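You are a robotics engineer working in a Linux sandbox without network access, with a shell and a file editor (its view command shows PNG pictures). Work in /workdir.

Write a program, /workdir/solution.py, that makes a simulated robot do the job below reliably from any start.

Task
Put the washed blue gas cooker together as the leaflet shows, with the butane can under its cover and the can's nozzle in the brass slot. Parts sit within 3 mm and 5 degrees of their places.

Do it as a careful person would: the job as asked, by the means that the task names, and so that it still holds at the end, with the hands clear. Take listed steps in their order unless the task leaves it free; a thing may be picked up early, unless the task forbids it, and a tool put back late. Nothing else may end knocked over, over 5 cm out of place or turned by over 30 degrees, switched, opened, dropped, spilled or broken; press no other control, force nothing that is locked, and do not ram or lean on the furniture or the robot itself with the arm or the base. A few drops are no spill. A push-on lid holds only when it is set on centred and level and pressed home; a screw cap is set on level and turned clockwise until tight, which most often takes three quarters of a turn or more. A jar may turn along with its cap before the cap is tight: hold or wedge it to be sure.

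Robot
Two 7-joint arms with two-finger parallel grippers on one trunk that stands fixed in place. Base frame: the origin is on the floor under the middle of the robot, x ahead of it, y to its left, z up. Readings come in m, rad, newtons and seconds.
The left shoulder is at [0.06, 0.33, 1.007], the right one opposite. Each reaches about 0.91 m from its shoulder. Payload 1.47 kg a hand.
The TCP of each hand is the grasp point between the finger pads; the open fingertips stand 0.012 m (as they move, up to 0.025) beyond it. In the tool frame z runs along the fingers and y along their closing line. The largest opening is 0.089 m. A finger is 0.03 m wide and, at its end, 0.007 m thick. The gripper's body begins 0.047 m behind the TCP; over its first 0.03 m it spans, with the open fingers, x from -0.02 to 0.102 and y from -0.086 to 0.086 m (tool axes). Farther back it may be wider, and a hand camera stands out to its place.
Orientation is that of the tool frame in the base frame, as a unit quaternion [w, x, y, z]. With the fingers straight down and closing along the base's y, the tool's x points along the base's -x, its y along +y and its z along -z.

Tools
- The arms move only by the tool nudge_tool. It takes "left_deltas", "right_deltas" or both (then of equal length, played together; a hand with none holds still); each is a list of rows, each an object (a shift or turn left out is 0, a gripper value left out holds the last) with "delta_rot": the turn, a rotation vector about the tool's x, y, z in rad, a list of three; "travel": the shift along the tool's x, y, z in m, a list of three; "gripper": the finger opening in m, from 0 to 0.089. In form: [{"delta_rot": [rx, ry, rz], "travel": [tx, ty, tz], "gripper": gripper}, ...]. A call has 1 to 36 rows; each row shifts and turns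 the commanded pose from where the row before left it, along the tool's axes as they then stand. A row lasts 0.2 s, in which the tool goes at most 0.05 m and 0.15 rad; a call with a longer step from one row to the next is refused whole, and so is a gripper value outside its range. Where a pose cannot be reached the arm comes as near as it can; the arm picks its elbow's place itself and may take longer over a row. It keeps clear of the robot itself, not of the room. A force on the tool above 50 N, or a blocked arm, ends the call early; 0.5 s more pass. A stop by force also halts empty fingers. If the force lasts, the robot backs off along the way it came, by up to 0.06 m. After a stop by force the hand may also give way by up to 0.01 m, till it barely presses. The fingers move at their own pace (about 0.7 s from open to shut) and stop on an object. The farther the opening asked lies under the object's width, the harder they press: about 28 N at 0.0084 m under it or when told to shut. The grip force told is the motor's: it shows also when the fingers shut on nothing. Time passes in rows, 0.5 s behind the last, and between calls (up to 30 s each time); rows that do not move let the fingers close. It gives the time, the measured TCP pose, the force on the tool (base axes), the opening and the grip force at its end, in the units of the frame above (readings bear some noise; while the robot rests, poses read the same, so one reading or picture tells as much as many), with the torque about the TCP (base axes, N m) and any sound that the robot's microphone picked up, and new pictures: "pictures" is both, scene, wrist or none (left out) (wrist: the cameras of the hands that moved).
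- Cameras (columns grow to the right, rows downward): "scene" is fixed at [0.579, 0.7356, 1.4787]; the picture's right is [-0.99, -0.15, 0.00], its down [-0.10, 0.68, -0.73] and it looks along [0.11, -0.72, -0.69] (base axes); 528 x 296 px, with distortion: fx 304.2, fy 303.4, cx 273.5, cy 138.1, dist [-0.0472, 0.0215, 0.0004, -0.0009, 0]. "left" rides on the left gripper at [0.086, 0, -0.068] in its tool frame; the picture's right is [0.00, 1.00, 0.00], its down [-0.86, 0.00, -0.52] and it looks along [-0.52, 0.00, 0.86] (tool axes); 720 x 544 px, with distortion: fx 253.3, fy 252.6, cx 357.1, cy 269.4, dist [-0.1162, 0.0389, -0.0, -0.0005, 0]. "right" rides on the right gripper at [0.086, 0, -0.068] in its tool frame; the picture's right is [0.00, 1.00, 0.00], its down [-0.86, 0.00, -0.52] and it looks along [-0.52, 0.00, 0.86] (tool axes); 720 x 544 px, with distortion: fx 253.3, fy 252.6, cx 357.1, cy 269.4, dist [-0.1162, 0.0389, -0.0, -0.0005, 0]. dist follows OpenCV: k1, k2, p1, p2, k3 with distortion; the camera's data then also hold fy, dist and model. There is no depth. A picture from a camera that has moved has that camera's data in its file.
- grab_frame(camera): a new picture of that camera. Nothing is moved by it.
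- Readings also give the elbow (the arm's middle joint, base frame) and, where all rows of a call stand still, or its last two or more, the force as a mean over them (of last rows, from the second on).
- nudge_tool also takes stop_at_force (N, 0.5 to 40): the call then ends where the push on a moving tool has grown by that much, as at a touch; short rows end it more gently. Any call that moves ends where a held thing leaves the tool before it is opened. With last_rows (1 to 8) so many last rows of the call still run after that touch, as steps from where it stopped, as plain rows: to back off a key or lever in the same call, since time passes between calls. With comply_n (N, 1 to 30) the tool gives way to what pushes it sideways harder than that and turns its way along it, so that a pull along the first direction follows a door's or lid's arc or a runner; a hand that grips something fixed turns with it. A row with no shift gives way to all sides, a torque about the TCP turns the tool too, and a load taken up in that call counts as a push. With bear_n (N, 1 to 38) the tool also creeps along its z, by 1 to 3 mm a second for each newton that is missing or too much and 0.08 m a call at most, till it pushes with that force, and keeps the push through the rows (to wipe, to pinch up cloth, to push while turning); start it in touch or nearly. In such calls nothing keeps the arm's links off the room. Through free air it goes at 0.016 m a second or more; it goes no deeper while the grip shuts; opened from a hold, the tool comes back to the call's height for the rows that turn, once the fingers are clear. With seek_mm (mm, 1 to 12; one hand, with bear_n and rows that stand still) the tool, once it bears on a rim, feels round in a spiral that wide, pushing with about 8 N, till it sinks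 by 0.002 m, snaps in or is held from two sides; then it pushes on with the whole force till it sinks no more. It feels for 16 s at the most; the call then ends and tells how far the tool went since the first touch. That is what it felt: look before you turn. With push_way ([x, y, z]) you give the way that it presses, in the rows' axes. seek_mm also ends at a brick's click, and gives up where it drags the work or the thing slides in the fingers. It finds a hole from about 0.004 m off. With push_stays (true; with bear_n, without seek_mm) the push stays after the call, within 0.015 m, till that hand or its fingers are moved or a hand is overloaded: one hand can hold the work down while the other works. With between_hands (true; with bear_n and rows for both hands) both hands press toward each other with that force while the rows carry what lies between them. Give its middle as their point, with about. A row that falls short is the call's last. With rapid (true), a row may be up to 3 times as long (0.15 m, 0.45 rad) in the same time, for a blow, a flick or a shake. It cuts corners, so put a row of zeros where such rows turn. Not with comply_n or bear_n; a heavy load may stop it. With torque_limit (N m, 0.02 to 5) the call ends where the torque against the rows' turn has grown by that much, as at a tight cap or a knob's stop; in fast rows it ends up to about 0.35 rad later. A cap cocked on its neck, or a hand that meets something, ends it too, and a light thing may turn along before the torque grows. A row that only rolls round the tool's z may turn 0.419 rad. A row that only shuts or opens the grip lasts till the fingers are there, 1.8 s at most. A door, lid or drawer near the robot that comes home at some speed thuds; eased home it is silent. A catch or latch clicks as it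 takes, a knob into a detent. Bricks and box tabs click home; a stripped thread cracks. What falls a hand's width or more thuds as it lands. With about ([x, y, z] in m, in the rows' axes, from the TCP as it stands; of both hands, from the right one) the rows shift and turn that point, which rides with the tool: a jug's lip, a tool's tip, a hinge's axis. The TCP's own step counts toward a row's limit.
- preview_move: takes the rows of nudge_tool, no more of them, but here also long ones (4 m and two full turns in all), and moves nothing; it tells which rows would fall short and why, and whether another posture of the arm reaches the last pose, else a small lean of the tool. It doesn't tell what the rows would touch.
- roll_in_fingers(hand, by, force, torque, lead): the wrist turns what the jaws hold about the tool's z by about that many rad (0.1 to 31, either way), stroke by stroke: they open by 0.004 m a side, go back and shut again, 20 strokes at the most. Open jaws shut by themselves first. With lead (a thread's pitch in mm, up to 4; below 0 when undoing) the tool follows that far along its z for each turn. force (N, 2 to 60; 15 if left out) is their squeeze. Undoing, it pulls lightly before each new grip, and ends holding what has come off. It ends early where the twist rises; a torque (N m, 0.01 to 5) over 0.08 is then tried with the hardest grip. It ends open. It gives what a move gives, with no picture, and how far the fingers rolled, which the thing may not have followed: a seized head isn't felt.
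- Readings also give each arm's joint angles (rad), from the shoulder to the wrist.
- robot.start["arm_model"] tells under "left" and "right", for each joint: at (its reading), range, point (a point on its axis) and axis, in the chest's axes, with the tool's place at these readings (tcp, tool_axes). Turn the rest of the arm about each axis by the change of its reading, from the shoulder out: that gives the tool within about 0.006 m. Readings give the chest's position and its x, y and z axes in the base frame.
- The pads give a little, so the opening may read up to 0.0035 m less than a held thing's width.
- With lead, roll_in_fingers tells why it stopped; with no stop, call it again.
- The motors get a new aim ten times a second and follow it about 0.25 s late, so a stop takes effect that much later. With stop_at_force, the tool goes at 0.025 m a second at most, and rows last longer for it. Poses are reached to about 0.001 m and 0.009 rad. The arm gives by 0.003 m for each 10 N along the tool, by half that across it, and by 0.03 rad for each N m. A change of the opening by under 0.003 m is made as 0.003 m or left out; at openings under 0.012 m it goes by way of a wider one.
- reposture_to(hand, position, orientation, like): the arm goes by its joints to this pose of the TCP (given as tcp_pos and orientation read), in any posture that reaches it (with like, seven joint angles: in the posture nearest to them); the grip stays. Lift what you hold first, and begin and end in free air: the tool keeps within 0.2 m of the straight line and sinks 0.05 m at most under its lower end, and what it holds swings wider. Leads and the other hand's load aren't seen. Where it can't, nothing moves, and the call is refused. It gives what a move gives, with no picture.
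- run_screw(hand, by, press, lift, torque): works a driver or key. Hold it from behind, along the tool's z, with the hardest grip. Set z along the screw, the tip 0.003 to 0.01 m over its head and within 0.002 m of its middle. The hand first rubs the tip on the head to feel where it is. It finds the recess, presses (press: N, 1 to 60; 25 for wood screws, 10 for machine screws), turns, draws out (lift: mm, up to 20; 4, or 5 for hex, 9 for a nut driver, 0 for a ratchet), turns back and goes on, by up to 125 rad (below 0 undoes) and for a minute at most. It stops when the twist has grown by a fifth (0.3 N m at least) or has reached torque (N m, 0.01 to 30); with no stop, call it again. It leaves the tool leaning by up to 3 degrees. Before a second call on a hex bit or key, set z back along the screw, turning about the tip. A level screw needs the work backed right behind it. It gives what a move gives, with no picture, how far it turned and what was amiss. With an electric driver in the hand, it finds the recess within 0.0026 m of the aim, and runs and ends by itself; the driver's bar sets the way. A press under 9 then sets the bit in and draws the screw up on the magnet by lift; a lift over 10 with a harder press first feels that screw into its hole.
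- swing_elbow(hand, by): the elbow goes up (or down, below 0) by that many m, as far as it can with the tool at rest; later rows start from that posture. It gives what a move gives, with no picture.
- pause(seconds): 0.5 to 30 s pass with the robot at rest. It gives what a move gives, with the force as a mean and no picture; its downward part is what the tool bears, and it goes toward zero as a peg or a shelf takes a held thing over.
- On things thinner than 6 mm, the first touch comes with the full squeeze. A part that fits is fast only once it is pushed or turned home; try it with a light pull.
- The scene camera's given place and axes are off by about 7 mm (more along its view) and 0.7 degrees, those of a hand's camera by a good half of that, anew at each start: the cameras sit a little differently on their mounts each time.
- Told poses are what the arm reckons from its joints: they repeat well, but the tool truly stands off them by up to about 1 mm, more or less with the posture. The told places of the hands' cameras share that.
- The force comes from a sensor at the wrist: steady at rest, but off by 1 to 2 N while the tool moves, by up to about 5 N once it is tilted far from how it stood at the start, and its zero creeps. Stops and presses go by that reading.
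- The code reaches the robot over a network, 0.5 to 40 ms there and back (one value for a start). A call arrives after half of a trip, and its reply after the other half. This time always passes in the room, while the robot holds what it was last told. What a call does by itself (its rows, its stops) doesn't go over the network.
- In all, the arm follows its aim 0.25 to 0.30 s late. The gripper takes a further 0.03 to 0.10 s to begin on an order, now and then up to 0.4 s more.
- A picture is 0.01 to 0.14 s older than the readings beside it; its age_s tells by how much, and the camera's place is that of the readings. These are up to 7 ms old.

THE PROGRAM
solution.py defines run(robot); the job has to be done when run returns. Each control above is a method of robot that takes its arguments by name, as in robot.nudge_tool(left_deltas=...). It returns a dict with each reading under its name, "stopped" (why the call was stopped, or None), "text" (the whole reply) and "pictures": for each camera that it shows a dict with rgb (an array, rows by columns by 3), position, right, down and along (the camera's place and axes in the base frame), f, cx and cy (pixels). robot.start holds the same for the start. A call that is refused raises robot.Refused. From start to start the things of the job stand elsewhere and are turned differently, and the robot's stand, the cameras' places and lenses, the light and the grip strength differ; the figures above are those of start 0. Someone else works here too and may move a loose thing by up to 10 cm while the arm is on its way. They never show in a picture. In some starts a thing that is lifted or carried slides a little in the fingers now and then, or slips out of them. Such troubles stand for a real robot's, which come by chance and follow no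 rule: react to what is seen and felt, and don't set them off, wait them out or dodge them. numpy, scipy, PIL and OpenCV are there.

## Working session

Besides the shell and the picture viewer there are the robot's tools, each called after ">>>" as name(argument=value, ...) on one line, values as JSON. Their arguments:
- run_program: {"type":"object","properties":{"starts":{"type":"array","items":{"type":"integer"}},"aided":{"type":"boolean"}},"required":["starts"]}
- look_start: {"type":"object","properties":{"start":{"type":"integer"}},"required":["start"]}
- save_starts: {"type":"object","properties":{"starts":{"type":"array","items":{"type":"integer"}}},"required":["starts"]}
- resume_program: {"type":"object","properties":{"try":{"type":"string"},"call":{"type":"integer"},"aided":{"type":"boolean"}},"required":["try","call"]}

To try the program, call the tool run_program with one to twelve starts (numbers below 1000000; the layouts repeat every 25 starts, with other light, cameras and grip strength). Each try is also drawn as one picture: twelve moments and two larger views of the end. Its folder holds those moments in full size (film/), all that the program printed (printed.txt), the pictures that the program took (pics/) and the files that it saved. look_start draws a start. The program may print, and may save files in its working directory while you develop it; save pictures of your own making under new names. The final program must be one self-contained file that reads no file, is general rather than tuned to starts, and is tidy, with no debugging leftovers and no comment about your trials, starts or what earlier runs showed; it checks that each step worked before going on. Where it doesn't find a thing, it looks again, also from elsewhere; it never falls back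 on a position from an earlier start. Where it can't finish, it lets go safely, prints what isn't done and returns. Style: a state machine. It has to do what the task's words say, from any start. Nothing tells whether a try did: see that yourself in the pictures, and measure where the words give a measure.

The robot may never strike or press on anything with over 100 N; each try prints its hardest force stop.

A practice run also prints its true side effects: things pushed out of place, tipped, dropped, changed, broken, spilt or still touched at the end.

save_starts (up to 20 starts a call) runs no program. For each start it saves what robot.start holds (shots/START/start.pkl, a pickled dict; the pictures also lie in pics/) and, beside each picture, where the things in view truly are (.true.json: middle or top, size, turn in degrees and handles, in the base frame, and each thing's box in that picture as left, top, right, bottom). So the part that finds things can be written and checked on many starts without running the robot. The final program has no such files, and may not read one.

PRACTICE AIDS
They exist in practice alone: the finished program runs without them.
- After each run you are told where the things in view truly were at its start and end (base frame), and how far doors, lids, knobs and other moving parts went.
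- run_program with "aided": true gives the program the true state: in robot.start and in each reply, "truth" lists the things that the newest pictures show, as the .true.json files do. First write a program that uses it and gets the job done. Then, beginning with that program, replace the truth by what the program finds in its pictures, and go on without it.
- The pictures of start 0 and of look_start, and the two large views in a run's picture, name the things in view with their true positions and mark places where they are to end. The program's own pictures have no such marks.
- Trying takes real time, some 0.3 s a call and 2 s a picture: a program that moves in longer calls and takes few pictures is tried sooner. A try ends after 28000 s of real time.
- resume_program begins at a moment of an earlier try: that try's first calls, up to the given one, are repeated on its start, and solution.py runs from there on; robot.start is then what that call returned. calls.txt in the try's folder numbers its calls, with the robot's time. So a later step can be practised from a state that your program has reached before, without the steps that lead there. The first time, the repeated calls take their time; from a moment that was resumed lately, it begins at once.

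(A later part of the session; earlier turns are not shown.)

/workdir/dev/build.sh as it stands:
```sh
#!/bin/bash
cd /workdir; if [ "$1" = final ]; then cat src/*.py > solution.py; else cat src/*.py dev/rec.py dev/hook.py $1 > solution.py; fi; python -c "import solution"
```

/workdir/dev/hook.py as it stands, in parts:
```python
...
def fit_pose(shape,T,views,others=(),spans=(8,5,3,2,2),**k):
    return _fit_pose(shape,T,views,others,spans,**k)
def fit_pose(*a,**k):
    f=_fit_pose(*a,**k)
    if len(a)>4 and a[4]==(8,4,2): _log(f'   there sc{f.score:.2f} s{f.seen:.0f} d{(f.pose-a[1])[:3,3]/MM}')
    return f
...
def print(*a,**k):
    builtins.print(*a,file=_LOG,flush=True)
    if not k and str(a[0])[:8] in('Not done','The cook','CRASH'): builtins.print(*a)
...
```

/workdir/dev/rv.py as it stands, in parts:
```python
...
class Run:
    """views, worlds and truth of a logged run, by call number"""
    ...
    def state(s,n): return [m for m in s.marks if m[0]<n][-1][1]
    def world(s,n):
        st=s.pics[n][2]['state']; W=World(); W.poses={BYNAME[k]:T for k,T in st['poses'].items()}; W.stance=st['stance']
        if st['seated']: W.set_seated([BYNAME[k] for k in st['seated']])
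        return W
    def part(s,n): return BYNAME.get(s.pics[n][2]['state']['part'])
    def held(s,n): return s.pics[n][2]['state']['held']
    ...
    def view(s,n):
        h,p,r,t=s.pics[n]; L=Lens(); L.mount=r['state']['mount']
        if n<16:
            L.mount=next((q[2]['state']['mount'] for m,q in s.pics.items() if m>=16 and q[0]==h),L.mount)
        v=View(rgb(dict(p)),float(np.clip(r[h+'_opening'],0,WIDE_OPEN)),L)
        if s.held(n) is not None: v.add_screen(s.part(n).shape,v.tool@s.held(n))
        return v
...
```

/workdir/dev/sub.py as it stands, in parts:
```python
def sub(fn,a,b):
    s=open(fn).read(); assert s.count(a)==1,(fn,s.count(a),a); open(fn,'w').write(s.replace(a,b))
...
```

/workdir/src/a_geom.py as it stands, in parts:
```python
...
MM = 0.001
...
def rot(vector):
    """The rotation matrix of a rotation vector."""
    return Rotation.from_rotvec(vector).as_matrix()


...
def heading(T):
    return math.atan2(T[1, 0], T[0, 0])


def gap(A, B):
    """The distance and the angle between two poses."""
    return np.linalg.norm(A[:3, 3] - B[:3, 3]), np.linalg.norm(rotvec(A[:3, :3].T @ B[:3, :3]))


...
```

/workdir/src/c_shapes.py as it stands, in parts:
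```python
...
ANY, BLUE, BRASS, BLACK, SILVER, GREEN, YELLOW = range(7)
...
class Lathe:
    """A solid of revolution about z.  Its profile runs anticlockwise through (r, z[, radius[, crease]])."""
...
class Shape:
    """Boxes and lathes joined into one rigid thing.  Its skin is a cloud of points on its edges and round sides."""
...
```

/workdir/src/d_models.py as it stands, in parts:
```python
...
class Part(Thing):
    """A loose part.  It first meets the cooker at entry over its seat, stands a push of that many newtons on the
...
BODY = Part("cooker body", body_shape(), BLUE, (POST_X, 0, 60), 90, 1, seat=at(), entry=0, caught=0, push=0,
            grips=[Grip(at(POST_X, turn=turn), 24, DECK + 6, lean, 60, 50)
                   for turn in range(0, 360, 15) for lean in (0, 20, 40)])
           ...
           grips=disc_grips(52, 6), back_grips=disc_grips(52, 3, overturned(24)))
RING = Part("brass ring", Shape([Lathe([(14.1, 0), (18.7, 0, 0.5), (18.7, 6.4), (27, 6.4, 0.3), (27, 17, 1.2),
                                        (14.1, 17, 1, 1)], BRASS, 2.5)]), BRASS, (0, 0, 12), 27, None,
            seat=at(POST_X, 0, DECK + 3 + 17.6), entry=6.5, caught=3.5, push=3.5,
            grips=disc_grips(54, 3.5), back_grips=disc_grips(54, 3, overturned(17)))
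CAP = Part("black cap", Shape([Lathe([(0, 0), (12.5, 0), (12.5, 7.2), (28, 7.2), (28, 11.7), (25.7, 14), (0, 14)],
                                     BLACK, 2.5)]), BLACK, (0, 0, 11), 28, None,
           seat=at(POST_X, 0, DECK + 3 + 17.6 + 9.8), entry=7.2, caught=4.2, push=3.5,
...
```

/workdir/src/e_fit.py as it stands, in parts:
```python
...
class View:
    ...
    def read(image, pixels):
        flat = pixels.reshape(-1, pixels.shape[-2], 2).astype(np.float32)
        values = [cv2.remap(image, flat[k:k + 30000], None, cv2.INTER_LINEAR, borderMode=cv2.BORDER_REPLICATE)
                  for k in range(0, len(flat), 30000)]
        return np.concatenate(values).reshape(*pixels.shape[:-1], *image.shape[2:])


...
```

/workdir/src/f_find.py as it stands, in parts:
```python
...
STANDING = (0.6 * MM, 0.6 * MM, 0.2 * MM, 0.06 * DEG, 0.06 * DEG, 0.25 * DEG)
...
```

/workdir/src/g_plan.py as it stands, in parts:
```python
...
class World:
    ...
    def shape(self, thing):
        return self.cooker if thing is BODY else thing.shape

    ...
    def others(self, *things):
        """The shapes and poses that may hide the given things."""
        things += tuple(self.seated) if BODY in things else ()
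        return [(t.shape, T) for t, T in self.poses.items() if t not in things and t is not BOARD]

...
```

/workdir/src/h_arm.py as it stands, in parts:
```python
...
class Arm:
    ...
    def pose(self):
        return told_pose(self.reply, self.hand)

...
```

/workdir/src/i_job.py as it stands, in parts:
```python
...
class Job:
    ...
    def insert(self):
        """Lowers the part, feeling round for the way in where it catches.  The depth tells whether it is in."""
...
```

```bash
cd /workdir; cat src/i_job.py
```

```text
# ------------------------------------------------------------------------------------- the state machine

SEARCH_ORDER = (BODY, COVER, CAN, PAN, SUPPORT, RING, CAP, CUP)
MOST_STEPS, MOST_GRASPS, MOST_SEARCHES, MOST_INSERTIONS, MOST_SETBACKS = 600, 12, 3, 4, 4
ABOVE_ALL = 0.23


class State(enum.Enum):
    """Each state is carried out by the method of Job that bears its name, and that returns the next state."""
    SURVEY, SEARCH, PLAN, APPROACH, GRASP, DRAG, LIFT, HAND_OVER, CARRY, ALIGN = range(10)
    INSERT, RELEASE, INSPECT, PUT_ASIDE, RECOVER, REVIEW, GIVE_UP, END = range(10, 18)


class Job:
    def __init__(self, robot):
        self.arms = {hand: Arm(robot, hand) for hand in ("left", "right")}
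        self.planner = Planner({hand: Chain(robot.start, hand) for hand in self.arms})
        self.world = World()
        self.task = None      # the transfer in hand
        self.held = None      # the pose of the held part in the tool's frame
        self.turn = None      # in which of its like turns the held part is to be put down
        self.origin = None    # where the held part was taken from
        self.missing = {}     # the things that are lost, and the points where they were last seen
        self.shunned = collections.defaultdict(list)
        self.grasps, self.searches, self.doubts = (collections.Counter() for _ in range(3))
        self.insertions = self.setbacks = 0

    def run(self):
        state = State.SURVEY
        for step in itertools.count():
            if state is State.END:
                return
            try:
                state = self.carry_out(State.GIVE_UP if step > MOST_STEPS else state)
            except Setback as setback:
                print(f"Setback in {state.name}: {setback}.")
                if isinstance(setback, Slip):
                    self.lose_part()
                state = State.RECOVER

    def carry_out(self, state):
        return getattr(self, state.name.lower())()

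    # ---- moving

    @property
    def arm(self):
        return self.arms[self.task.hand]

    @property
    def part(self):
        return self.task.part

    @property
    def target(self):
        """The pose in which the held part is to end."""
        return (self.world.seat(self.part) if self.task.spot is None else self.task.spot) @ self.turn

    def tool_at(self, height, aside=0.0):
        """The tool's pose that has the held part at a height over its target."""
        return shifted(self.target @ inverse(self.held), Z * height + aside)

    def hop(self, arm, goal):
        q, strain = self.planner.chains[arm.hand].postures([goal])
        return np.isfinite(strain[0]) and arm.reposture(goal, q[0])

    def travel(self, arm, goal, beside=()):
        """Takes a hand and its load to the goal, over all that is in the way.
        The other arm makes room first, unless it is among the obstacles given with beside."""
        for other in self.arms.values():
            if other is not arm and goal is not arm.parking and not beside and gap(other.pose, other.parking)[0] > 0.03:
                self.travel(other, other.parking)
        loaded = self.held is not None and arm is self.arm
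        load = part_balls(self.part, self.held) if loaded else np.zeros((1, 4))
        spheres, step = np.vstack([hand_balls(round(arm.opening, 3)), load]), LOADED_STEP if loaded else FREE_STEP
        routes = functools.partial(self.planner.routes, arm.hand, arm.joints, arm.aim, goal, spheres,
                                   [*self.world.obstacles(), *beside])
        for legs in itertools.islice(routes(), 3):
            if arm.can_follow(sum(legs, [])):
                for leg in legs:
                    stopped = max(gap(arm.aim, leg[-1])) > 2 * MM and arm.follow(leg, step)
                    if stopped:
                        raise Setback(stopped)
                return
        high = self.world.table + ABOVE_ALL + np.linalg.norm(load[:, :3], axis=1).max()
        for up, across, _ in itertools.islice(routes(high), 1):
            arm.move(up[0], step)
            if self.hop(arm, across[-1]):
                return arm.move(goal, step)
        raise Setback("there is no clear way")

    def withdraw(self, arm, height):
        """Raises the hand, an empty one along its pads; at the end of its reach it comes in toward the shoulder."""
        closing = arm.aim[:3, 1] * (self.held is None)
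        top = shifted(arm.aim, unit(Z - closing * closing[2]) * height)
        if arm.follow([top], NEAR_STEP, stop_at_force=10):
            inward = unit((self.planner.chains[arm.hand].shoulder - top[:3, 3]) * [1, 1, 0])
            arm.follow([shifted(top, inward * 0.3 * (top - arm.pose)[2, 3])], NEAR_STEP, stop_at_force=15)

    def close_on(self, arm, grip):
        """Shuts the fingers, and tells whether they have stopped on something of the right width."""
        arm.set_fingers(0)
        return -5 * MM < arm.opening - grip.width < 3.5 * MM

    def lower(self, aside):
        """Lowers the held part till it bears on something.  Returns its height over the target."""
        self.arm.follow([self.tool_at(-5 * MM, aside)], TOUCH_STEP, stop_at_force=self.part.push)
        return (self.arm.pose - self.tool_at(0))[2, 3]

    # ---- looking

    def look(self, arm):
        """A picture from a hand.  If that holds a part, the picture also tells how the part sits in it."""
        view = arm.look()
        if self.held is not None and arm is self.arm:
            fit = fit_held(self.part, self.held, self.world, view)
            if arm.opening < max(self.task.grip.width - 8 * MM, 1.5 * MM) and fit.merit < 0.5:
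                raise Slip(f"the {self.part.name} is not in the hand")
            if fit.merit > 0.25:
                self.held = inverse(view.tool) @ fit.pose
            view.add_screen(self.part.shape, view.tool @ self.held)
        return view

    def look_at(self, point, distance, count):
        """Pictures of a point from different sides, taken by the loaded hand if there is one."""
        hands = list(self.arms) if self.held is None else [self.task.hand]
        views = []
        for hand, tool in self.planner.viewpoints(self.world, hands, point, distance, count):
            self.travel(self.arms[hand], tool)
            views.append(self.look(self.arms[hand]))
        return views

    def note(self, thing, fit):
        """Takes a new sighting into the world, or counts the thing as lost.  Returns how far it has moved."""
        old = self.world.poses.get(thing)
        if fit is None:
            if old is not None:
                self.missing[thing] = apply(old, thing.shape.middle)
                self.world = self.world if thing is BODY else self.world.without(thing)
            return np.inf
        self.missing.pop(thing, None)
        self.world = self.world.with_part(thing, fit.pose)
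        strayed = np.inf if old is None else gap(old, fit.pose)[0]
        if thing is BODY and strayed > 6 * MM:
            self.world.stance = fit.pose
        return strayed

    def track(self, thing, views):
        return self.note(thing, refind(thing, self.world, views))

    def refresh(self, views, but=None):
        """Finds anew each loose thing that the views show not to be where it was.  True if there was one."""
        changed = False
        for thing in SEARCH_ORDER:
            if thing is not but and thing in self.world.poses and thing not in self.world.seated:
                fit = fit_pose(self.world.shape(thing), self.world.poses[thing], views, self.world.others(thing), (4, 2), SNUG)
                if fit.seen > 40 and fit.score < 0.25:
                    changed |= self.track(thing, views) > 5 * MM
        return changed

    def lose_part(self):
        if self.held is not None:
            x, y, _ = apply(self.arm.pose @ self.held, self.part.shape.middle)
            self.missing[self.part] = np.array([x, y, self.world.ground(np.array([x, y])) + 0.01])
            self.held = None

    def seating_error(self, part, views):
        """The part's fit on the cooker, and its miss as a share of what is allowed."""
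        seat, others = self.world.seat(part), self.world.others(part)
        T = self.world.poses.get(part, seat)
        level = min(seat @ part.turns, key=lambda turned: gap(turned, T)[1])
        free = max((fit_pose(part.shape, shifted(level, Z * h * MM), views, others, slack=[5 * MM] * 3 + [0.1] * 3)
                    for h in (0, 5, 12)), key=lambda fit: fit.merit)
        fit = fit_pose(part.shape, level, views, others, slack=ON_THE_FLAT, axes=self.world.poses[BODY][:3, :3])
        fit = fit if fit.score > free.score - 0.08 else free
        distance = np.linalg.norm(apply(fit.pose, part.shape.middle) - apply(seat, part.shape.middle))
        angle = angle_between(fit.pose[:3, 2], seat[:3, 2]) if part.round else gap(fit.pose, level)[1]
        return fit, max(distance / (2.8 * MM), angle / (4 * DEG)) if fit.sure else np.inf

    def accept(self, part, views, least_score=0.5):
        """Counts the part as seated if the views bear that out."""
        fit, error = self.seating_error(part, views)
        seated = error < 1 and fit.score > least_score
        if seated:
            self.note(part, fit)
            self.world.set_seated([*self.world.seated, part])
            print(f"The {part.name} is in place.")
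        return fit, seated

    # ---- states

    def survey(self):
        """Looks over the table with both hands, and finds the board, the cooker and its parts."""
        views, wider = [], 0.06 * self.searches[BOARD]
        self.searches[BOARD] += 1
        self.hop(self.arms["right"], self.arms["right"].parking)
        for arm in self.arms.values():
            mine = []
            for y, azimuth, lean in ((0.36, 10, 15), (0.02, -60, 10), (0.16, 50, 20)):
                point = np.array([0.62, arm.side * y, WORKTOP])
                self.hop(arm, gaze(point, 0.33 + wider, (180 + arm.side * azimuth) * DEG, lean * DEG))
                mine.append(self.look(arm))
            self.hop(arm, arm.parking)
            align_lens(arm.lens, mine)
            views += mine
        board = find_board(views)
        if board is None:
            return State.SURVEY if self.searches[BOARD] < MOST_SEARCHES else State.GIVE_UP
        self.world.poses[BOARD] = board
        for thing in SEARCH_ORDER:
            self.missing[thing] = board[:3, 3]
            self.note(thing, find(thing, self.world, views))
            if thing in (BODY, SEARCH_ORDER[-1]):
                calibrate(self.world, views)
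        self.world.stance = self.world.poses.get(BODY)
        return State.PLAN

    def search(self):
        """Looks for a lost thing: first round where it was last seen, then all along the board."""
        thing = min(self.missing, key=lambda thing: (self.searches[thing], SEARCH_ORDER.index(thing)))
        self.searches[thing] += 1
        board, views = self.world.poses[BOARD], []
        sweep = [apply(board, (x, y, 0)) for x in (0, -0.14) for y in (0.38, 0.13, -0.13, -0.38)]
        rounds = [([self.missing[thing]], 0.2 + 0.04 * self.searches[thing], 3), (sweep[:4], 0.28, 2), (sweep[4:], 0.3, 1)]
        for points, distance, count in rounds:
            for point in points:
                views += self.look_at(point, distance, count)
            self.refresh(views, but=thing)
            if self.grasps[thing] and thing is not BODY and self.accept(thing, views)[1]:
                break
            fits = [find(thing, self.world, views, toppled) for toppled in (False, True)[:1 + (thing is not BODY)]]
            if any(fits):
                self.note(thing, max(filter(None, fits), key=lambda fit: fit.merit))
                break
        else:
            if self.grasps[thing] and thing is not BODY:
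                self.accept(thing, views, least_score=0.4)
        if thing not in self.missing:
            self.searches[thing] = 0
        return State.PLAN if self.held is None else State.CARRY

    def plan(self):
        """Chooses what to move next, and how."""
        world, planner = self.world, self.planner
        left = [part for part in PARTS if part not in world.seated]
        if not left:
            return State.REVIEW
        part, needed = left[0], {BODY, left[0]} & set(self.missing)
        if any(self.searches[thing] >= MOST_SEARCHES for thing in needed) or self.grasps[part] >= MOST_GRASPS:
            return State.GIVE_UP
        if needed or any(not self.searches[thing] for thing in self.missing):
            return State.SEARCH
        self.task = None
        if CUP in left and self.grasps[BODY] < 3:
            beyond = [later for later in left if planner.seat_cost(world, later) > 3.5]
            self.task = beyond and (planner.drag(world, beyond, 1.2) or planner.drag(world, beyond, 2.5))
        if not self.task:
            grasps = planner.grasps(world, part, self.shunned[part])
            self.task = (planner.transfer(world, grasps) or planner.relay(world, part, grasps)
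                         or planner.turn_over(world, part, self.shunned[part]))
        if self.task:
            return State.APPROACH
        self.doubts[part] += 1
        self.note(part, None)
        return State.SEARCH if self.doubts[part] < MOST_SEARCHES else State.GIVE_UP

    def approach(self):
        """Brings the hand before the part and looks whether all is still as it was."""
        arm, part, pick = self.arm, self.part, self.task.pick
        self.travel(arm, pick @ pose(-STANDOFF * Z))
        views = [self.look(arm)]
        strayed = self.track(part, views)
        if self.refresh(views, but=part) or strayed > 6 * MM:
            return State.PLAN
        tools = self.world.poses[part] @ part.turns @ self.task.grip.tool
        self.task = self.task._replace(pick=min(tools, key=lambda tool: gap(tool, pick)[1]))
        return State.GRASP if gap(self.task.pick, pick)[1] < 10 * DEG else State.PLAN

    def grasp(self):
        """Feels its way in, looks that the part is between the fingers, and shuts them."""
        arm, part, grip, pick = self.arm, self.part, self.task.grip, self.task.pick
        self.grasps[part] += 1
        arm.set_fingers(grip.wide)
        if not arm.follow([pick @ pose(-Z * d) for d in (STANDOFF - 5 * MM, 25 * MM)], NEAR_STEP, stop_at_force=5):
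            arm.follow([pick], 0.003, stop_at_force=5)
        there = fit_pose(self.world.shape(part), self.world.poses[part], [self.look(arm)], self.world.others(part), (8, 4, 2), SNUG)
        if there.score > 0.3 and gap(there.pose, self.world.poses[part])[0] < 6 * MM:
            if gap(arm.pose, pick)[0] < 3 * MM and self.close_on(arm, grip):
                if part is BODY:
                    return State.DRAG
                self.origin = self.world.poses.pop(part)
                self.held = inverse(arm.pose) @ self.origin
                self.insertions = self.setbacks = 0
                return State.LIFT
            self.shunned[part].append(pick)
            arm.set_fingers(grip.wide)
        arm.follow([pick @ pose(-STANDOFF * Z)], NEAR_STEP, stop_at_force=10)
        arm.set_fingers(WIDE_OPEN)
        self.track(part, [self.look(arm)])
        return State.PLAN

    def drag(self):
        """Slides the cooker nearer by its post."""
        arm, body, start = self.arm, self.world.poses[BODY], self.arm.aim
        arm.follow([shifted(start, (self.task.spot - body)[:3, 3] * [1, 1, 0])], NEAR_STEP, stop_at_force=25)
        self.world = self.world.with_part(BODY, shifted(body, (arm.pose - start)[:3, 3] * [1, 1, 0]))
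        arm.set_fingers(self.task.grip.loose)
        self.withdraw(arm, 0.08)
        arm.set_fingers(WIDE_OPEN)
        self.track(BODY, [self.look(arm)])
        return State.PLAN

    def lift(self):
        arm = self.arm
        arm.move(shifted(arm.aim, Z * 0.04), NEAR_STEP, stop_at_force=15)
        self.look(arm)
        return State.CARRY

    def hand_over(self):
        """Passes the part to the other hand, which takes it from its right side."""
        giver, part = self.arm, self.part
        meeting = self.planner.meeting(self.world, self.task, self.held)
        if not meeting:
            return State.PUT_ASIDE
        offer, task = meeting
        taker, held = self.arms[task.hand], self.held
        self.travel(giver, offer)
        self.look(giver)
        if max(np.divide(gap(held, self.held), (5 * MM, 8 * DEG))) > 1:
            return State.HAND_OVER
        hand = whole_hand(round(giver.opening, 3))
        self.travel(taker, task.pick @ pose(-STANDOFF * Z), [Obstacle(hand, giver.pose, 0, 0)])
        T = giver.pose @ self.held
        fit = fit_pose(part.shape, T, [self.look(taker)], [(hand, giver.pose)], slack=SNUG)
        T = fit.pose if fit.sure else T
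        pick = min(T @ part.turns @ task.grip.tool, key=lambda tool: gap(tool, task.pick)[1])
        taker.set_fingers(task.grip.wide)
        stopped = taker.follow([pick @ pose(-Z * (STANDOFF - 5 * MM)), pick], 0.003, stop_at_force=4)
        if stopped or not self.close_on(taker, task.grip):
            raise Setback(f"the {part.name} was not taken over")
        loose, self.task, self.held = self.task.grip.loose, task, inverse(taker.pose) @ T
        giver.set_fingers(loose)
        giver.move(giver.aim @ pose(-STANDOFF * Z), NEAR_STEP)
        giver.set_fingers(WIDE_OPEN)
        self.travel(giver, giver.parking, [Obstacle(whole_hand(round(taker.opening, 3)), taker.pose, 0, 0),
                                           Obstacle(part.shape, T, 0, 0)])
        self.look(taker)
        return State.CARRY

    def carry(self):
        """Takes the part high over its target, and looks whether the cooker is still there."""
        arm, part, task = self.arm, self.part, self.task
        if task.hand_over:
            return State.HAND_OVER
        if task.spot is None and BODY in self.missing:
            return State.SEARCH if self.searches[BODY] < MOST_SEARCHES else State.PUT_ASIDE
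        tools, cost = (a[0] for a in self.planner.places(self.world, task.hand, part, [task.grip], task.spot, self.held))
        if cost.min() > task.cost + 4:
            return State.PUT_ASIDE
        self.turn = part.turns[np.argmin(cost + [0.1 * gap(tool, arm.pose)[1] for tool in tools])]
        self.travel(arm, self.tool_at(part.entry + OVERLOOK))
        view = self.look(arm)
        if task.spot is None:
            self.track(BODY, [view])
        return State.ALIGN if self.still_over_target(part.entry + OVERLOOK) else State.CARRY

    def still_over_target(self, height):
        distance, angle = gap(self.arm.pose, self.tool_at(height))
        return distance < 8 * MM and angle < 8 * DEG and (self.task.spot is not None or BODY not in self.missing)

    def align(self):
        """Close over the seat, measures the part and the cooker in one picture."""
        arm, part = self.arm, self.part
        if self.task.spot is None:
            arm.follow([self.tool_at(part.entry + HOVER)], NEAR_STEP, stop_at_force=5)
            view = self.look(arm)
            self.track(BODY, [view])
            if not self.still_over_target(part.entry + HOVER):
                self.insertions += 1
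                return State.CARRY if self.insertions < MOST_INSERTIONS else State.PUT_ASIDE
        return State.INSERT

    def insert(self):
        """Lowers the part, feeling round for the way in where it catches.  The depth tells whether it is in."""
        arm, part, seating = self.arm, self.part, self.task.spot is None
        self.insertions += 1
        arm.follow([self.tool_at(part.entry + 4 * MM if seating else 10 * MM)], NEAR_STEP, stop_at_force=5)
        arm.rest()
        unloaded, height = arm.force, self.lower(0.0)
        for probe in range(8 if seating else 0):
            if height < part.caught * (0.6 if probe < 2 else 1):
                break
            arm.rest()
            here, push = (arm.pose - self.tool_at(height))[:3, 3], (arm.force - unloaded) * [1, 1, 0]
            if np.linalg.norm(push) > 0.7:
                aside = here + unit(push) * 0.8 * MM
            else:
                aside = rot(Z * 2.4 * (probe + 8 * self.insertions)) @ X * math.sqrt(probe * self.insertions) * 0.75 * MM
            arm.follow([self.tool_at(height + 1.5 * MM, here), self.tool_at(height + 1.5 * MM, aside)], TOUCH_STEP, stop_at_force=6)
            height = self.lower(aside)
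        if height < (part.caught if seating else 8 * MM):
            return State.RELEASE
        self.withdraw(arm, max(part.entry + HOVER - height, 5 * MM))
        return State.ALIGN if seating and self.insertions < MOST_INSERTIONS else State.PUT_ASIDE

    def release(self):
        arm, part = self.arm, self.part
        self.world.poses[part], self.held = self.target, None
        arm.set_fingers(self.task.grip.loose)
        self.withdraw(arm, part.entry + OVERLOOK)
        arm.set_fingers(WIDE_OPEN)
        return State.INSPECT

    def inspect(self):
        """Checks that the part lies as it should, from more sides if the first look leaves a doubt."""
        part, views = self.part, [self.look(self.arm)]
        if self.task.spot is not None:
            self.track(part, views)
            return State.PLAN
        for again in (False, True):
            if again:
                views += self.look_at(apply(self.world.seat(part), part.shape.middle), 0.17, 2)
            self.track(BODY, views)
            fit, seated = self.accept(part, views)
            if seated:
                return State.PLAN
        self.note(part, fit if fit.merit > 0.45 else None)
        return State.PLAN

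    def put_aside(self):
        """Finds a free spot for a part that cannot be seated as it is held."""
        task = self.task
        self.shunned[self.part].append(task.pick)
        spots = sorted(free_spots(self.world, self.part), key=lambda spot: gap(spot, self.origin)[0])
        for spot in [*spots[:60], self.origin]:
            if task.spot is None or gap(spot, task.spot)[0] > 0.03:
                cost = self.planner.places(self.world, task.hand, self.part, [task.grip], spot, self.held)[1].min()
                if cost < 3:
                    self.task = task._replace(cost=cost, spot=spot, hand_over=False)
                    return State.CARRY
        return State.GIVE_UP

    def recover(self):
        """After a setback: frees the hands, and looks at how things stand now."""
        self.setbacks += 1
        for arm in self.arms.values():
            if gap(arm.pose, arm.parking)[0] > 0.03 and (self.held is None or arm is not self.arm):
                arm.set_fingers(min(arm.opening + 0.012, WIDE_OPEN))
                arm.follow([arm.aim @ pose(-0.04 * Z)], NEAR_STEP, stop_at_force=10)
                arm.set_fingers(WIDE_OPEN)
                self.refresh([self.look(arm)])
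        if self.held is None:
            return State.PLAN
        self.withdraw(self.arm, 0.02)
        self.look(self.arm)
        if self.setbacks >= 2 * MOST_SETBACKS:
            return State.GIVE_UP
        return State.CARRY if self.setbacks % MOST_SETBACKS else State.PUT_ASIDE

    def review(self):
        """Looks the finished cooker over and clears the hands."""
        views = self.look_at(apply(self.world.poses[BODY], (0, 0, DECK * MM)), 0.24, 2)
        self.track(BODY, views)
        for part in (SUPPORT, CAP, COVER):
            fit, error = self.seating_error(part, views)
            if error > 1.6:
                self.world.set_seated(other for other in self.world.seated if other is not part)
                self.note(part, None)
                return State.PLAN
        for arm in self.arms.values():
            self.travel(arm, arm.parking)
        print("The cooker is put together.")
        return State.END

    def give_up(self):
        """Sets down what is held, clears the hands and tells what is not done."""
        print("Not done:", ", ".join(part.name for part in PARTS if part not in self.world.seated) or "the last check")
        if self.held is not None:
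            arm = self.arm
            drop = lowest(self.part, arm.pose @ self.held) - self.world.table
            self.held = None
            arm.follow([shifted(arm.aim, -Z * drop)], 0.003, stop_at_force=4)
            arm.set_fingers(self.task.grip.loose)
            self.withdraw(arm, 0.1)
        return State.END


def run(robot):
    Job(robot).run()
```

```bash
cd /workdir; cat dev/hook.py dev/rec.py dev/brief.py dev/sub.py; ls runs | tail -30
```

```text
# ---- development only
import time as _time
_LOG=open('dev.log','w'); _TRUTH={}
def _log(*a): builtins.print(*a,file=_LOG,flush=True)
np.set_printoptions(precision=1,suppress=True,linewidth=200)
_NAMES={BODY:'blue cooker body',PAN:'round drip pan',SUPPORT:'black pan support',CUP:'silver burner cup',RING:'brass flame ring',CAP:'black burner cap',CAN:'green butane can',COVER:'blue can cover'}
def _err(th,T):
    t=_TRUTH.get(_NAMES.get(th))
    if t is None: return ''
    c=apply(T,th.shape.middle if th is not BODY else [0,-0.009,0.0413]); d=(c-t['centre'])/MM
    return f"err{d} yaw{wrap(heading(T)-t['yaw']*DEG,th.period)/DEG if not th.round else 0:.1f} tilt{tilt(T)/DEG:.1f}/{t['tilt']}"
class _Rec(Recorder):
    def _keep(self,name,kw,r):
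        super()._keep(name,kw,r)
        if r.get('truth') and r.get('pictures'): _TRUTH.clear(); _TRUTH.update({t['name']:t for t in r['truth']})
        n=len(self.log)-1
        if name=='preview_move':
            for k,v in r.items():
                if 'short' in k and v: _log('   preview short',str(v)[:150])
        elif name=='reposture_to' and n>16: _log(f'   #{n} reposture',r['stopped'] or '')
        elif r.get('stopped'):
            h='left' if 'left_deltas' in kw else 'right'
            _log(f"   #{n} {'SLIP' if 'left the tool' in r['stopped'] else 'touch' if 'as was asked' in r['stopped'] else r['stopped'][:170]} z{r[h+'_tcp_pos'][2]*1000:.1f} F{np.array(r[h+'_force'])} open{r[h+'_opening']*1000:.1f}")
_refind,_fit_held,_find=refind,fit_held,find
def refind(th,w,v):
    f=_refind(th,w,v); _log('   refind',th.name,f and f'm{f.merit:.2f} s{f.seen:.0f} moved{(f.pose-w.poses[th])[:3,3]/MM if th in w.poses else 0} {_err(th,f.pose)}'); return f
def find(th,w,v,*a,**k):
    f=_find(th,w,v,*a,**k); _log('   find',th.name,a,f and f'm{f.merit:.2f} s{f.seen:.0f} at{f.pose[:3,3]*1000} {_err(th,f.pose)}'); return f
_fit_pose=fit_pose
def fit_pose(shape,T,views,others=(),spans=(8,5,3,2,2),**k):
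    return _fit_pose(shape,T,views,others,spans,**k)
def fit_pose(*a,**k):
    f=_fit_pose(*a,**k)
    if len(a)>4 and a[4]==(8,4,2): _log(f'   there sc{f.score:.2f} s{f.seen:.0f} d{(f.pose-a[1])[:3,3]/MM}')
    return f
def fit_held(p,held,w,v):
    f=_fit_held(p,held,w,v); o=offset_from(inverse(v.tool)@f.pose,held)
    _log('   held',f'm{f.merit:.2f} s{f.seen:.0f} change{o[:3]/MM}{o[3:]/DEG} {_err(p,f.pose)}'); return f
class _Job(Job):
    def carry_out(self,state):
        t=self.task; r=self.arms['left'].robot; t0=_time.process_time()
        _log(f"#{len(r.log)-1} {state.name}",*([t.part.name,t.hand,f'cost{t.cost:.1f} lean{angle_between(-t.pick[:3,2],Z)/DEG:.0f} spot={t.spot is not None}'] if state is State.APPROACH else []))
        try: s=super().carry_out(state)
        except Setback as e: raise
        if state is State.GRASP: _log(f'   opening {self.arm.opening*1000:.1f} miss{(self.arm.pose-t.pick)[:3,3]/MM}')
        if state is State.INSERT: _log(f"   at{(self.arm.pose-self.tool_at(0))[:3,3]/MM} F{np.array(self.arm.reply[t.hand+'_force'])}")
        if state is State.SURVEY and BOARD in self.world.poses:
            _log('   board',self.world.poses[BOARD][:3,3]*1000,*[(a.lens.mount-NOMINAL_MOUNT)[:3,3]/MM for a in self.arms.values()])
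        return s
    def look(self,arm):
        v=super().look(arm); r=arm.robot
        r.log[-1][2]['state']=dict(mount=arm.lens.mount.copy(),poses={t.name:T for t,T in self.world.poses.items()},seated=[t.name for t in self.world.seated],stance=self.world.stance,held=self.held,part=self.task and self.task.part.name)
        return v
    def seating_error(self,part,views):
        f,e=super().seating_error(part,views); B=self.world.poses[BODY]
        _log(f"   seating {part.name} e{e:.2f} m{f.merit:.2f} s{f.seen:.0f} off{B[:3,:3].T@(apply(f.pose,part.shape.middle)-apply(self.world.seat(part),part.shape.middle))/MM} {_err(part,f.pose)}"); return f,e
import builtins
def print(*a,**k):
    builtins.print(*a,file=_LOG,flush=True)
    if not k and str(a[0])[:8] in('Not done','The cook','CRASH'): builtins.print(*a)
def run(robot):
    robot=_Rec(robot)
    try: _Job(robot).run()
    except Exception: _log(traceback.format_exc()); print('CRASH')
    finally: robot.save()

# ---- development only: records every reply
import pickle as _pickle
class Recorder:
    def __init__(self, robot):
        self._robot = robot; self.start = robot.start; self.Refused = robot.Refused
        self.log = []; self._keep('start', {}, robot.start)
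    def _keep(self, name, kw, r):
        d = {k: v for k, v in r.items() if k not in ('pictures', 'text')}
        d['pictures'] = {c: {k: v for k, v in p.items() if k != 'rgb'} for c, p in r.get('pictures', {}).items()}
        self.log.append((name, kw, d))
    def __getattr__(self, name):
        def call(**kw):
            r = getattr(self._robot, name)(**kw)
            self._keep(name, kw, r)
            return r
        return call
    def save(self):
        _pickle.dump(self.log, open('log.pkl', 'wb'))
import sys,re
# the unusual lines of dev logs
for d in sys.argv[1:]:
    print('==',d); L=open(d+'/dev.log').read().split('\n'); part=''; st=''; seen={}
    for i,l in enumerate(L):
        m=re.match(r'#(\d+) ([A-Z_]+)(.*)',l)
        if m:
            st=m[2]; n=m[1]
            if st=='APPROACH': part=m[3].split(' cost')[0]
            if st in('SEARCH','DRAG','PUT_ASIDE','GIVE_UP','HAND_OVER') or st=='APPROACH' and ('True' in l or seen.get(part[:9])): print(l[:150])
            if st=='APPROACH': seen[part[:9]]=1
            if st=='INSERT':
                t=[]
                for k in L[i+1:]:
                    if k[:1]=='#': break
                    t.append(k)
                if len(t)>2: print(f'  #{n} insert{part}',[re.search(r'z([\d.]+)',x)[1] for x in t[:-1] if ' z' in x],t[-1])
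            continue
        bad=False
        e=re.search(r'err\[([^\]]*)\]',l)
        if e and max(abs(float(x)) for x in e[1].split())>3.2: bad=True
        e=re.search(r'(moved|change)\[([^\]]*)\]',l)
        if e and max(abs(float(x)) for x in e[2].split())>4: bad=True
        e=re.search(r' m(0\.\d+)',l)
        if e and float(e[1])<0.42: bad=True
        e=re.search(r' e([\d.]+|inf) ',l)
        if e and float(e[1])>0.85: bad=True
        if 'None' in l or 'SLIP' in l or 'short' in l or 'reposture' in l or 'Error' in l or 'File' in l or 'stopped in' in l and 'Setback' not in l or 'Setback' in l and 'left the tool' not in l and 'not in the hand' not in l or 'touch' in l and st!='INSERT' or st=='SEARCH' and 'True' in l: bad=True
        if st=='RECOVER' and 'held' in l and ' m0.0' in l or st=='RECOVER' and 'SLIP' in l: bad=False
        if bad: print(f'  #{n} {st[:5]}{part[:9]}:',l.strip()[:150])
def sub(fn,a,b):
    s=open(fn).read(); assert s.count(a)==1,(fn,s.count(a),a); open(fn,'w').write(s.replace(a,b))
def between(fn,a,b,new):
    s=open(fn).read(); i=s.index(a); j=s.index(b,i) if b else len(s); open(fn,'w').write(s[:i]+new+s[j:])
010_start36
011_start25
012_start26
012_start27
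012_start28
012_start29
012_start30
012_start31
013_start25
013_start26
013_start29
013_start32
013_start33
013_start34
014_start35
014_start36
014_start37
014_start38
014_start39
014_start40
014_start41
014_start42
015_start36
015_start37
015_start39
015_start40
015_start41
015_start43
015_start44
015_start45
```

```bash
cd /workdir; python - <<'E'
import sys; sys.path.insert(0,'dev')
from sub import *
sub('src/d_models.py','''RING = Part("brass ring", Shape([Lathe([(14.1, 0), (18.7, 0, 0.5), (18.7, 6.4), (27, 6.4, 0.3), (27, 17, 1.2),
                                        (14.1, 17, 1, 1)], BRASS, 2.5)]), BRASS, (0, 0, 12), 27, None,''','''RING = Part("brass ring", Shape([Lathe([(14.1, 0), (18.7, 0, 0.5), (18.7, 6.4), (27, 6.4, 0.3), (27, 15.7),
                                        (25.7, 17, 0, 1), (15.3, 17, 0, 1), (14.1, 15.8)], BRASS, 2.5)]),
            BRASS, (0, 0, 12), 27, None,''')
sub('src/d_models.py','''CAP = Part("black cap", Shape([Lathe([(0, 0), (12.5, 0), (12.5, 7.2), (28, 7.2), (28, 11.7), (25.7, 14), (0, 14)],
                                     BLACK, 2.5)]), BLACK, (0, 0, 11), 28, None,''','''CAP = Part("black cap", Shape([Lathe([(0, 0), (12.5, 0), (12.5, 7.2), (28, 7.2), (28, 11.7), (25.7, 14, 0, 1),
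                                      (0, 14)], BLACK, 2.5)]),
           BLACK, (0, 0, 11), 28, None,''')
E
grep -n "" runs/015_start44/dev.log | sed -n 1,90p | cut -c1-170; python dev/brief.py runs/015_start36
```

```text
1:#0 SURVEY
2:   find cooker body () m0.53 s1146 at[694.5  97.5 752. ] err[ 1.5 -0.2  0.3] yaw-0.3 tilt0.0/0
3:   find can cover () m0.70 s346 at[ 731.9 -303.9  752.1] err[-0.3 -1.   0.1] yaw0.2 tilt0.3/0
4:   find butane can () m0.75 s669 at[624.9 -98.6 750.9] err[-0.1 -0.6 -0.6] yaw0.0 tilt0.0/0
5:   find drip pan () m0.73 s433 at[777.9 327.9 751.5] err[ 0.9 -1.1 -0.5] yaw0.0 tilt0.0/0
6:   find pan support () m0.84 s1313 at[ 753.8 -141.1  751.5] err[ 0.8 -1.1  0. ] yaw-0.4 tilt0.0/0
7:   find brass ring () m0.80 s235 at[619.4 369.5 751.5] err[ 1.4 -0.5  0. ] yaw0.0 tilt0.0/0
8:   find black cap () m0.69 s72 at[635.6 475.4 751.5] err[ 1.6 -0.6 -0.5] yaw0.0 tilt0.0/0
9:   find silver cup () m0.78 s469 at[588.4 289.1 751.5] err[ 1.4 -0.9 -0.5] yaw0.0 tilt0.0/0
10:   board [694.3  97.  751.8] [-1.5  2.6  2. ] [ 1.7  2.8 -2.8]
11:#15 PLAN
12:#15 APPROACH drip pan left cost0.2 lean0 spot=False
13:   refind drip pan m0.63 s188 moved[-0.4 -0.1  0. ] err[ 0.7 -1.4 -0.2] yaw0.0 tilt0.0/0
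14:#18 GRASP
15:   there sc0.78 s162 d[-0.6  1.4  0.2]
16:   opening 2.7 miss[-0.9 -0.4 -0.5]
17:#25 LIFT
18:   held m0.55 s149 change[-1.5 -0.4  0.3][-0.2 -0.6 -0. ] err[ 1.5 -0.9 -0.2] yaw0.0 tilt0.5/1
19:#27 CARRY
20:   held m0.65 s151 change[ 0.  -0.3  0. ][0.2 0.1 0. ] err[ 1.4 -0.2  0.2] yaw0.0 tilt0.4/1
21:   find cooker body () m0.61 s70 at[693.1  90.5 751.8] err[ 0.1 -7.1  0.1] yaw-0.4 tilt0.0/0
22:   refind cooker body m0.61 s70 moved[ 0.  -5.9  0. ] err[ 0.1 -7.1  0.1] yaw-0.4 tilt0.0/0
23:#31 ALIGN
24:   held m0.63 s150 change[ 0.1 -0.2 -0.2][ 0.2  0.1 -0. ] err[ 0.7 -0.7 -0.3] yaw0.0 tilt0.1/0
25:   find cooker body () m0.56 s88 at[693.1  91.1 751.8] err[ 0.1 -6.5  0.1] yaw-0.4 tilt0.0/0
26:   refind cooker body m0.54 s90 moved[ 0.   0.6 -0.1] err[ 0.2 -6.6  0. ] yaw-0.4 tilt0.0/0
27:#33 INSERT
28:   #36 touch z862.1 F[0.1 0.4 0.9] open2.7
29:   #39 touch z862.7 F[0.1 0.3 0.3] open2.7
30:   #42 touch z862.2 F[0.1 0.3 0.7] open2.7
31:   #45 touch z862.8 F[0.  0.4 0.7] open2.7
32:   #48 touch z862.5 F[0.1 0.7 0.1] open2.7
33:   #51 touch z862.7 F[-0.5  0.2  0.6] open2.7
34:   #54 touch z862.5 F[0.3 0.3 0.3] open2.7
35:   #57 touch z861.7 F[ 0.3  1.4 -0.2] open2.7
36:   #60 touch z860.9 F[ 0.7  1.2 -0.7] open2.7
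37:   at[-1.6  1.5 27.4] F[ 0.2  0.2 -1.3]
38:#61 ALIGN
39:   held m0.65 s150 change[ 0.  -0.2 -0.5][-0.1  0.1 -0. ] err[ 0.2  0.2 -0.1] yaw0.0 tilt0.3/0
40:   find cooker body () m0.55 s86 at[693.1  91.4 751.8] err[ 0.1 -6.2  0.1] yaw-0.4 tilt0.0/0
41:   refind cooker body m0.54 s88 moved[-0.   0.3 -0. ] err[ 0.2 -6.3  0. ] yaw-0.4 tilt0.0/0
42:#63 INSERT
43:   #66 touch z863.1 F[-0.1  0.3  0.8] open2.7
44:   #69 touch z862.5 F[0.5 0.3 0. ] open2.7
45:   #72 touch z862.4 F[-0.2  0.4  0.7] open2.7
46:   #75 touch z862.5 F[-0.2  0.2  0.5] open2.7
47:   #78 touch z862.8 F[-0.3  0.5  0.1] open2.7
48:   #81 touch z862.4 F[-0.1  0.6  0.2] open2.7
49:   #84 touch z862.7 F[-0.1  0.6  0.5] open2.7
50:   #87 touch z861.9 F[ 0.4 -0.1  0.1] open2.7
51:   #90 touch z862.4 F[-0.5  0.4  0.7] open2.7
52:   at[ 0.1 -2.3 26.7] F[ 0.2  0.2 -1.2]
53:#91 ALIGN
54:   held m0.64 s150 change[ 0.  -0.1 -0.1][ 0.   0.1 -0. ] err[1.2 0.  0.5] yaw0.0 tilt0.3/1
55:   find cooker body () m0.55 s92 at[693.4  91.1 751.8] err[ 0.4 -6.5  0.1] yaw-0.3 tilt0.0/0
56:   refind cooker body m0.54 s92 moved[ 0.3 -0.3  0. ] err[ 0.4 -6.5  0. ] yaw-0.4 tilt0.0/0
57:#93 INSERT
58:   #96 touch z862.7 F[-0.4  0.4  0.4] open2.7
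59:   #99 touch z862.9 F[-0.1  0.5  0.2] open2.7
60:   #102 touch z862.3 F[ 0.3  0.2 -0.5] open2.7
61:   #105 touch z862.9 F[-0.2  0.5  0.2] open2.7
62:   #108 touch z861.5 F[-0.8  2.6  0.1] open2.7
63:   #111 touch z860.4 F[-0.5  1.5  0.1] open2.7
64:   #114 touch z860.7 F[-0.1  1.3 -0.7] open2.7
65:   #117 touch z846.3 F[0.4 1.  0.2] open2.7
66:   at[-1.3  4.9  0.7] F[0.4 1.  0.2]
67:#117 RELEASE
68:#122 INSPECT
69:   find cooker body () m0.66 s244 at[693.7  96.3 751.8] err[ 0.7 -1.4  0.1] yaw-0.3 tilt0.0/0
70:   refind cooker body m0.66 s244 moved[0.2 5.2 0.1] err[ 0.7 -1.4  0.1] yaw-0.3 tilt0.0/0
71:   seating drip pan e0.26 m0.71 s178 off[0.7 0.1 0. ] err[ 1.4 -0.2 -0. ] yaw0.0 tilt0.0/0
72:The drip pan is in place.
73:#123 PLAN
74:#123 APPROACH silver cup left cost0.1 lean0 spot=False
75:   refind silver cup m0.75 s154 moved[-0.9  0.6 -0. ] err[ 0.6 -0.4 -0.2] yaw0.0 tilt0.0/0
76:#127 GRASP
77:   there sc0.84 s161 d[-0.1  0.2  0. ]
78:   opening 51.6 miss[-0.4 -0.3 -0.4]
79:#134 LIFT
80:   held m0.64 s161 change[-1.1  0.4 -0.4][ 0.4 -0.2  0. ] err[ 0.6  0.9 -0. ] yaw0.0 tilt0.5/0
81:#136 CARRY
82:   held m0.69 s160 change[-0.1  0.1  0. ][-0.  -0.1 -0. ] err[ 1.1  0.8 -0.8] yaw0.0 tilt0.1/0
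83:   refind cooker body m0.75 s364 moved[-0.1  0.8 -0.2] err[ 0.6 -0.5 -0.1] yaw-0.4 tilt0.0/0
84:#140 ALIGN
85:   held m0.63 s160 change[-0.  0.  0.][-0.1 -0.1 -0. ] err[ 0.6  0.9 -0.9] yaw0.0 tilt0.2/0
86:   refind cooker body m0.70 s316 moved[-0.2 -0.1 -0.2] err[ 0.4 -0.6 -0.4] yaw-0.4 tilt0.0/0
87:#142 INSERT
88:   #145 touch z848.5 F[-0.7  0.5 -0.4] open51.6
89:   at[-0.4  0.4  1.1] F[-0.7  0.5 -0.4]
90:#145 RELEASE
== runs/015_start36
  #18 GRASP drip pan: #22 touch z793.0 F[ 0.4 -0.1  0.4] open25.6
  #18 GRASP drip pan: refind drip pan m0.61 s198 moved[-93.3 -16.3  -0. ] err[-0.4 -1.9  0. ] yaw0.0 tilt0.0/0
#27 APPROACH drip pan left cost0.2 lean0 spot=False
  #73 insert silver cup left ['861.2', '851.4']    at[-0.2  0.3  1.1] F[ 0.  -0.2  0.4]
  #97 CARRY brass ri: held m0.37 s113 change[-0.5  0.3 -0. ][ 0.6 -0.1  0.2] err[-1.  -2.2 -2.2] yaw0.0 tilt0.6/2
  #110 INSPE brass ri: seating brass ring e0.51 m0.38 s117 off[-0.1  1.4  0. ] err[-0.  -2.2  0.5] yaw0.0 tilt0.0/0
#124 APPROACH black cap left cost0.5 lean15 spot=False
  #141 insert black cap left ['882.0', '878.2']    at[-0.1 -0.1  1.9] F[-0.2 -0.2  0.3]
```

```bash
cd /workdir; cat dev/rv.py dev/f1.py dev/par.sh; grep -h "refind cooker" runs/01[345]_*/dev.log | sed -E 's/.* m([0-9.]+) s([0-9]+) moved\[([^]]*)\].*/\1 \2 \3/' | awk '{d=sqrt($3*$3+$4*$4); print $1,$2,d}' | sort -k3 -n -r | head -40
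```

```text
exec(open('dev/lib.py').read())
BYNAME={t.name:t for t in (BOARD,BODY,*PARTS)}
TRUE={th:NAMES[k] for k,th in KEY.items()}
class Run:
    """views, worlds and truth of a logged run, by call number"""
    def __init__(s,d):
        s.d=d; pics,s.log=load_run(d); s.pics={}
        for h,p,r,t in pics:
            n=next(i for i,e in enumerate(s.log) if e[2] is r)
            if 'state' in r: s.pics[n]=(h,p,r,t)
        s.states={}; st=None; part=None
        import re
        s.marks=[(int(m[1]),m[2],m[3]) for m in (re.match(r'#(\d+) ([A-Z_]+)(.*)',l) for l in open(d+'/dev.log')) if m]
    def state(s,n): return [m for m in s.marks if m[0]<n][-1][1]
    def world(s,n):
        st=s.pics[n][2]['state']; W=World(); W.poses={BYNAME[k]:T for k,T in st['poses'].items()}; W.stance=st['stance']
        if st['seated']: W.set_seated([BYNAME[k] for k in st['seated']])
        return W
    def part(s,n): return BYNAME.get(s.pics[n][2]['state']['part'])
    def held(s,n): return s.pics[n][2]['state']['held']
    def truth(s,n,th=None):
        t=s.pics[n][3]; return t if th is None else t.get(TRUE[th])
    def view(s,n):
        h,p,r,t=s.pics[n]; L=Lens(); L.mount=r['state']['mount']
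        if n<16:
            L.mount=next((q[2]['state']['mount'] for m,q in s.pics.items() if m>=16 and q[0]==h),L.mount)
        v=View(rgb(dict(p)),float(np.clip(r[h+'_opening'],0,WIDE_OPEN)),L)
        if s.held(n) is not None: v.add_screen(s.part(n).shape,v.tool@s.held(n))
        return v
    def err(s,n,th,T):
        t=s.truth(n,th); return (apply(T,th.shape.middle if th is not BODY else [0,-0.009,0.0413])-t['centre'])/MM
exec(open('dev/lib.py').read())
def views_of(d,upto=None):
    pics,log=load_run(d); L={'left':Lens(),'right':Lens()}
    V=[View(rgb(p),r[h+'_opening'],L[h]) for h,p,r,t in pics[:upto]]
    return V,L,pics[:upto][-1][3]
def err(k,th,T,truth):
    t=truth.get(NAMES[k])
    if t is None: return '?'
    c=apply(T,th.shape.middle if k!='body' else [0,-0.009,0.0413]); d=(c-t['centre'])/MM
    y=wrap(heading(T)-(t['yaw']+(90 if k=='board' else 0))*DEG,th.period)/DEG if not th.round else 0
    bad='!!' if np.abs(d).max()>3 or abs(y)>2 or abs(tilt(T)/DEG-t['tilt'])>5 else ''
    return f"{bad}{np.abs(d).max():.1f}mm"+(f" y{y:.0f}" if abs(y)>1 else '')+(f" t{tilt(T)/DEG:.0f}/{t['tilt']}" if tilt(T)>DEG or t['tilt'] else '')
if __name__=='__main__':
  for d in sys.argv[1:]:
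    t0=time.time(); V,L,truth=views_of(d,8)
    for h in L: align_lens(L[h],[v for v in V if v.lens is L[h]])
    m0={h:(L[h].mount[:3,3]-NOMINAL_MOUNT[:3,3])/MM for h in L}
    W=World(); W.poses[BOARD]=find_board(V); out=[]
    if W.poses[BOARD] is None: print(d,'no board'); continue
    sc={}
    for k in ('body','cover','can','pan','support','ring','cap','cup'):
        t1=time.time(); f=find(KEY[k],W,V)
        if f: W.poses[KEY[k]]=f.pose
        sc[k]=f'{f.merit:.2f}' if f else 'NONE'
        if k=='body' and f: calibrate(W,V)
    calibrate(W,V)
    print(d[-7:],f'{time.time()-t0:.0f}s',end='')
    print('    ',' | '.join(f"{k} {sc.get(k,'')} {err(k,th,W.poses[th],truth) if th in W.poses else '!!'}" for k,th in KEY.items()),flush=True)
#!/bin/bash
# usage: par.sh script args...   (splits the args over two processes)
s=$1; shift; n=$(( ($#+1)/2 ))
python3 $s "${@:1:$n}" > /tmp/a.txt 2>&1 & python3 $s "${@:$((n+1))}" > /tmp/b.txt 2>&1; wait; cat /tmp/a.txt /tmp/b.txt
0.61 70 5.9
0.66 244 5.20384
0.80 260 3.76431
0.78 1339 2.63059
0.80 346 2.50599
0.78 1476 2.30868
0.81 339 2.05183
0.70 1414 1.89737
0.69 414 1.84391
0.64 403 1.83848
0.86 392 1.82483
0.65 111 1.81108
0.61 542 1.81108
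0.82 196 1.74929
0.62 300 1.7088
0.82 372 1.7
0.77 390 1.7
0.83 324 1.69706
0.70 394 1.67631
0.73 270 1.65529
0.64 324 1.61245
0.60 501 1.51327
0.84 292 1.5
0.72 420 1.45602
0.64 428 1.45602
0.63 372 1.44222
0.77 1391 1.39284
0.49 110 1.39284
0.70 378 1.38924
0.63 411 1.38924
0.78 388 1.34536
0.75 484 1.34536
0.79 398 1.34164
0.73 396 1.31529
0.64 507 1.31529
0.67 93 1.28062
0.66 554 1.28062
0.64 277 1.23693
0.73 1374 1.21655
0.66 310 1.2083
```

```bash
cd /workdir; dev/build.sh; cat > dev/b1.py <<'E'
exec(open('dev/rv.py').read())
for d in sys.argv[1:]:
    R=Run(d)
    for n in R.pics:
        if n>15 and R.state(n) in ('CARRY','ALIGN') and R.held(n) is not None:
            W=R.world(n); v=R.view(n); T=W.poses[BODY]; st=W.stance
            T=pose([*T[:2,3],st[2,3]],rot(Z*(heading(T)-heading(st)))@st[:3,:3])
            f=fit_pose(W.shape(BODY),T,[v],W.others(BODY),(5,3,2,2),STANDING)
            print(d[-7:],n,R.state(n),R.part(n).name.replace(' ','_'),f'{f.score:.2f} {f.seen:.0f} {gap(f.pose,T)[0]/MM:.1f}',flush=True)
E
time dev/par.sh dev/b1.py runs/013_* runs/015_* runs/014_start{35,38,42} > /tmp/b1.txt; sort -k5 -n /tmp/b1.txt | head -20; echo; sort -k7 -n -r /tmp/b1.txt | head; echo;  sort -k6 -n /tmp/b1.txt | head; wc -l /tmp/b1.txt
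```

```text
start44 31 CARRY drip_pan 0.51 73 0.5
start26 456 CARRY can_cover 0.53 54 0.9
start43 32 CARRY drip_pan 0.54 97 1.2
start32 279 CARRY butane_can 0.57 524 1.1
start32 281 ALIGN butane_can 0.57 451 0.5
start29 210 ALIGN pan_support 0.58 276 0.3
start37 183 ALIGN butane_can 0.59 561 0.1
start42 214 ALIGN butane_can 0.60 516 0.2
start43 34 ALIGN drip_pan 0.60 59 0.3
start25 31 CARRY drip_pan 0.61 110 1.4
start29 241 ALIGN butane_can 0.61 494 0.4
start37 212 CARRY can_cover 0.61 532 1.6
start33 119 ALIGN black_cap 0.62 349 0.5
start37 181 CARRY butane_can 0.62 561 1.8
start41 159 ALIGN pan_support 0.62 304 0.2
start43 199 ALIGN butane_can 0.62 402 0.5
start29 31 CARRY drip_pan 0.63 153 0.8
start34 178 CARRY butane_can 0.63 300 0.2
start37 214 ALIGN can_cover 0.64 552 0.3
start38 185 ALIGN butane_can 0.64 535 0.8

start33 62 CARRY silver_cup 0.86 345 2.5
start42 91 CARRY brass_ring 0.88 340 2.0
start43 197 CARRY butane_can 0.65 434 1.9
start43 167 CARRY pan_support 0.86 424 1.9
start33 117 CARRY black_cap 0.72 448 1.9
start37 181 CARRY butane_can 0.62 561 1.8
start35 32 CARRY drip_pan 0.79 111 1.8
start29 315 CARRY can_cover 0.66 277 1.8
start43 61 CARRY silver_cup 0.90 324 1.7
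start42 185 CARRY pan_support 0.91 200 1.7

start26 322 CARRY butane_can 0.83 6 1.2
start26 396 CARRY butane_can 0.88 11 0.5
start26 458 ALIGN can_cover 0.69 25 0.4
start26 456 CARRY can_cover 0.53 54 0.9
start43 34 ALIGN drip_pan 0.60 59 0.3
start42 31 CARRY drip_pan 0.87 61 1.1
start44 31 CARRY drip_pan 0.51 73 0.5
start39 32 CARRY drip_pan 0.92 83 0.8
start39 34 ALIGN drip_pan 0.95 88 0.5
start44 63 ALIGN drip_pan 0.70 88 0.3
253 /tmp/b1.txt
real	0m12.577s
user	0m23.379s
sys	0m0.418s
```

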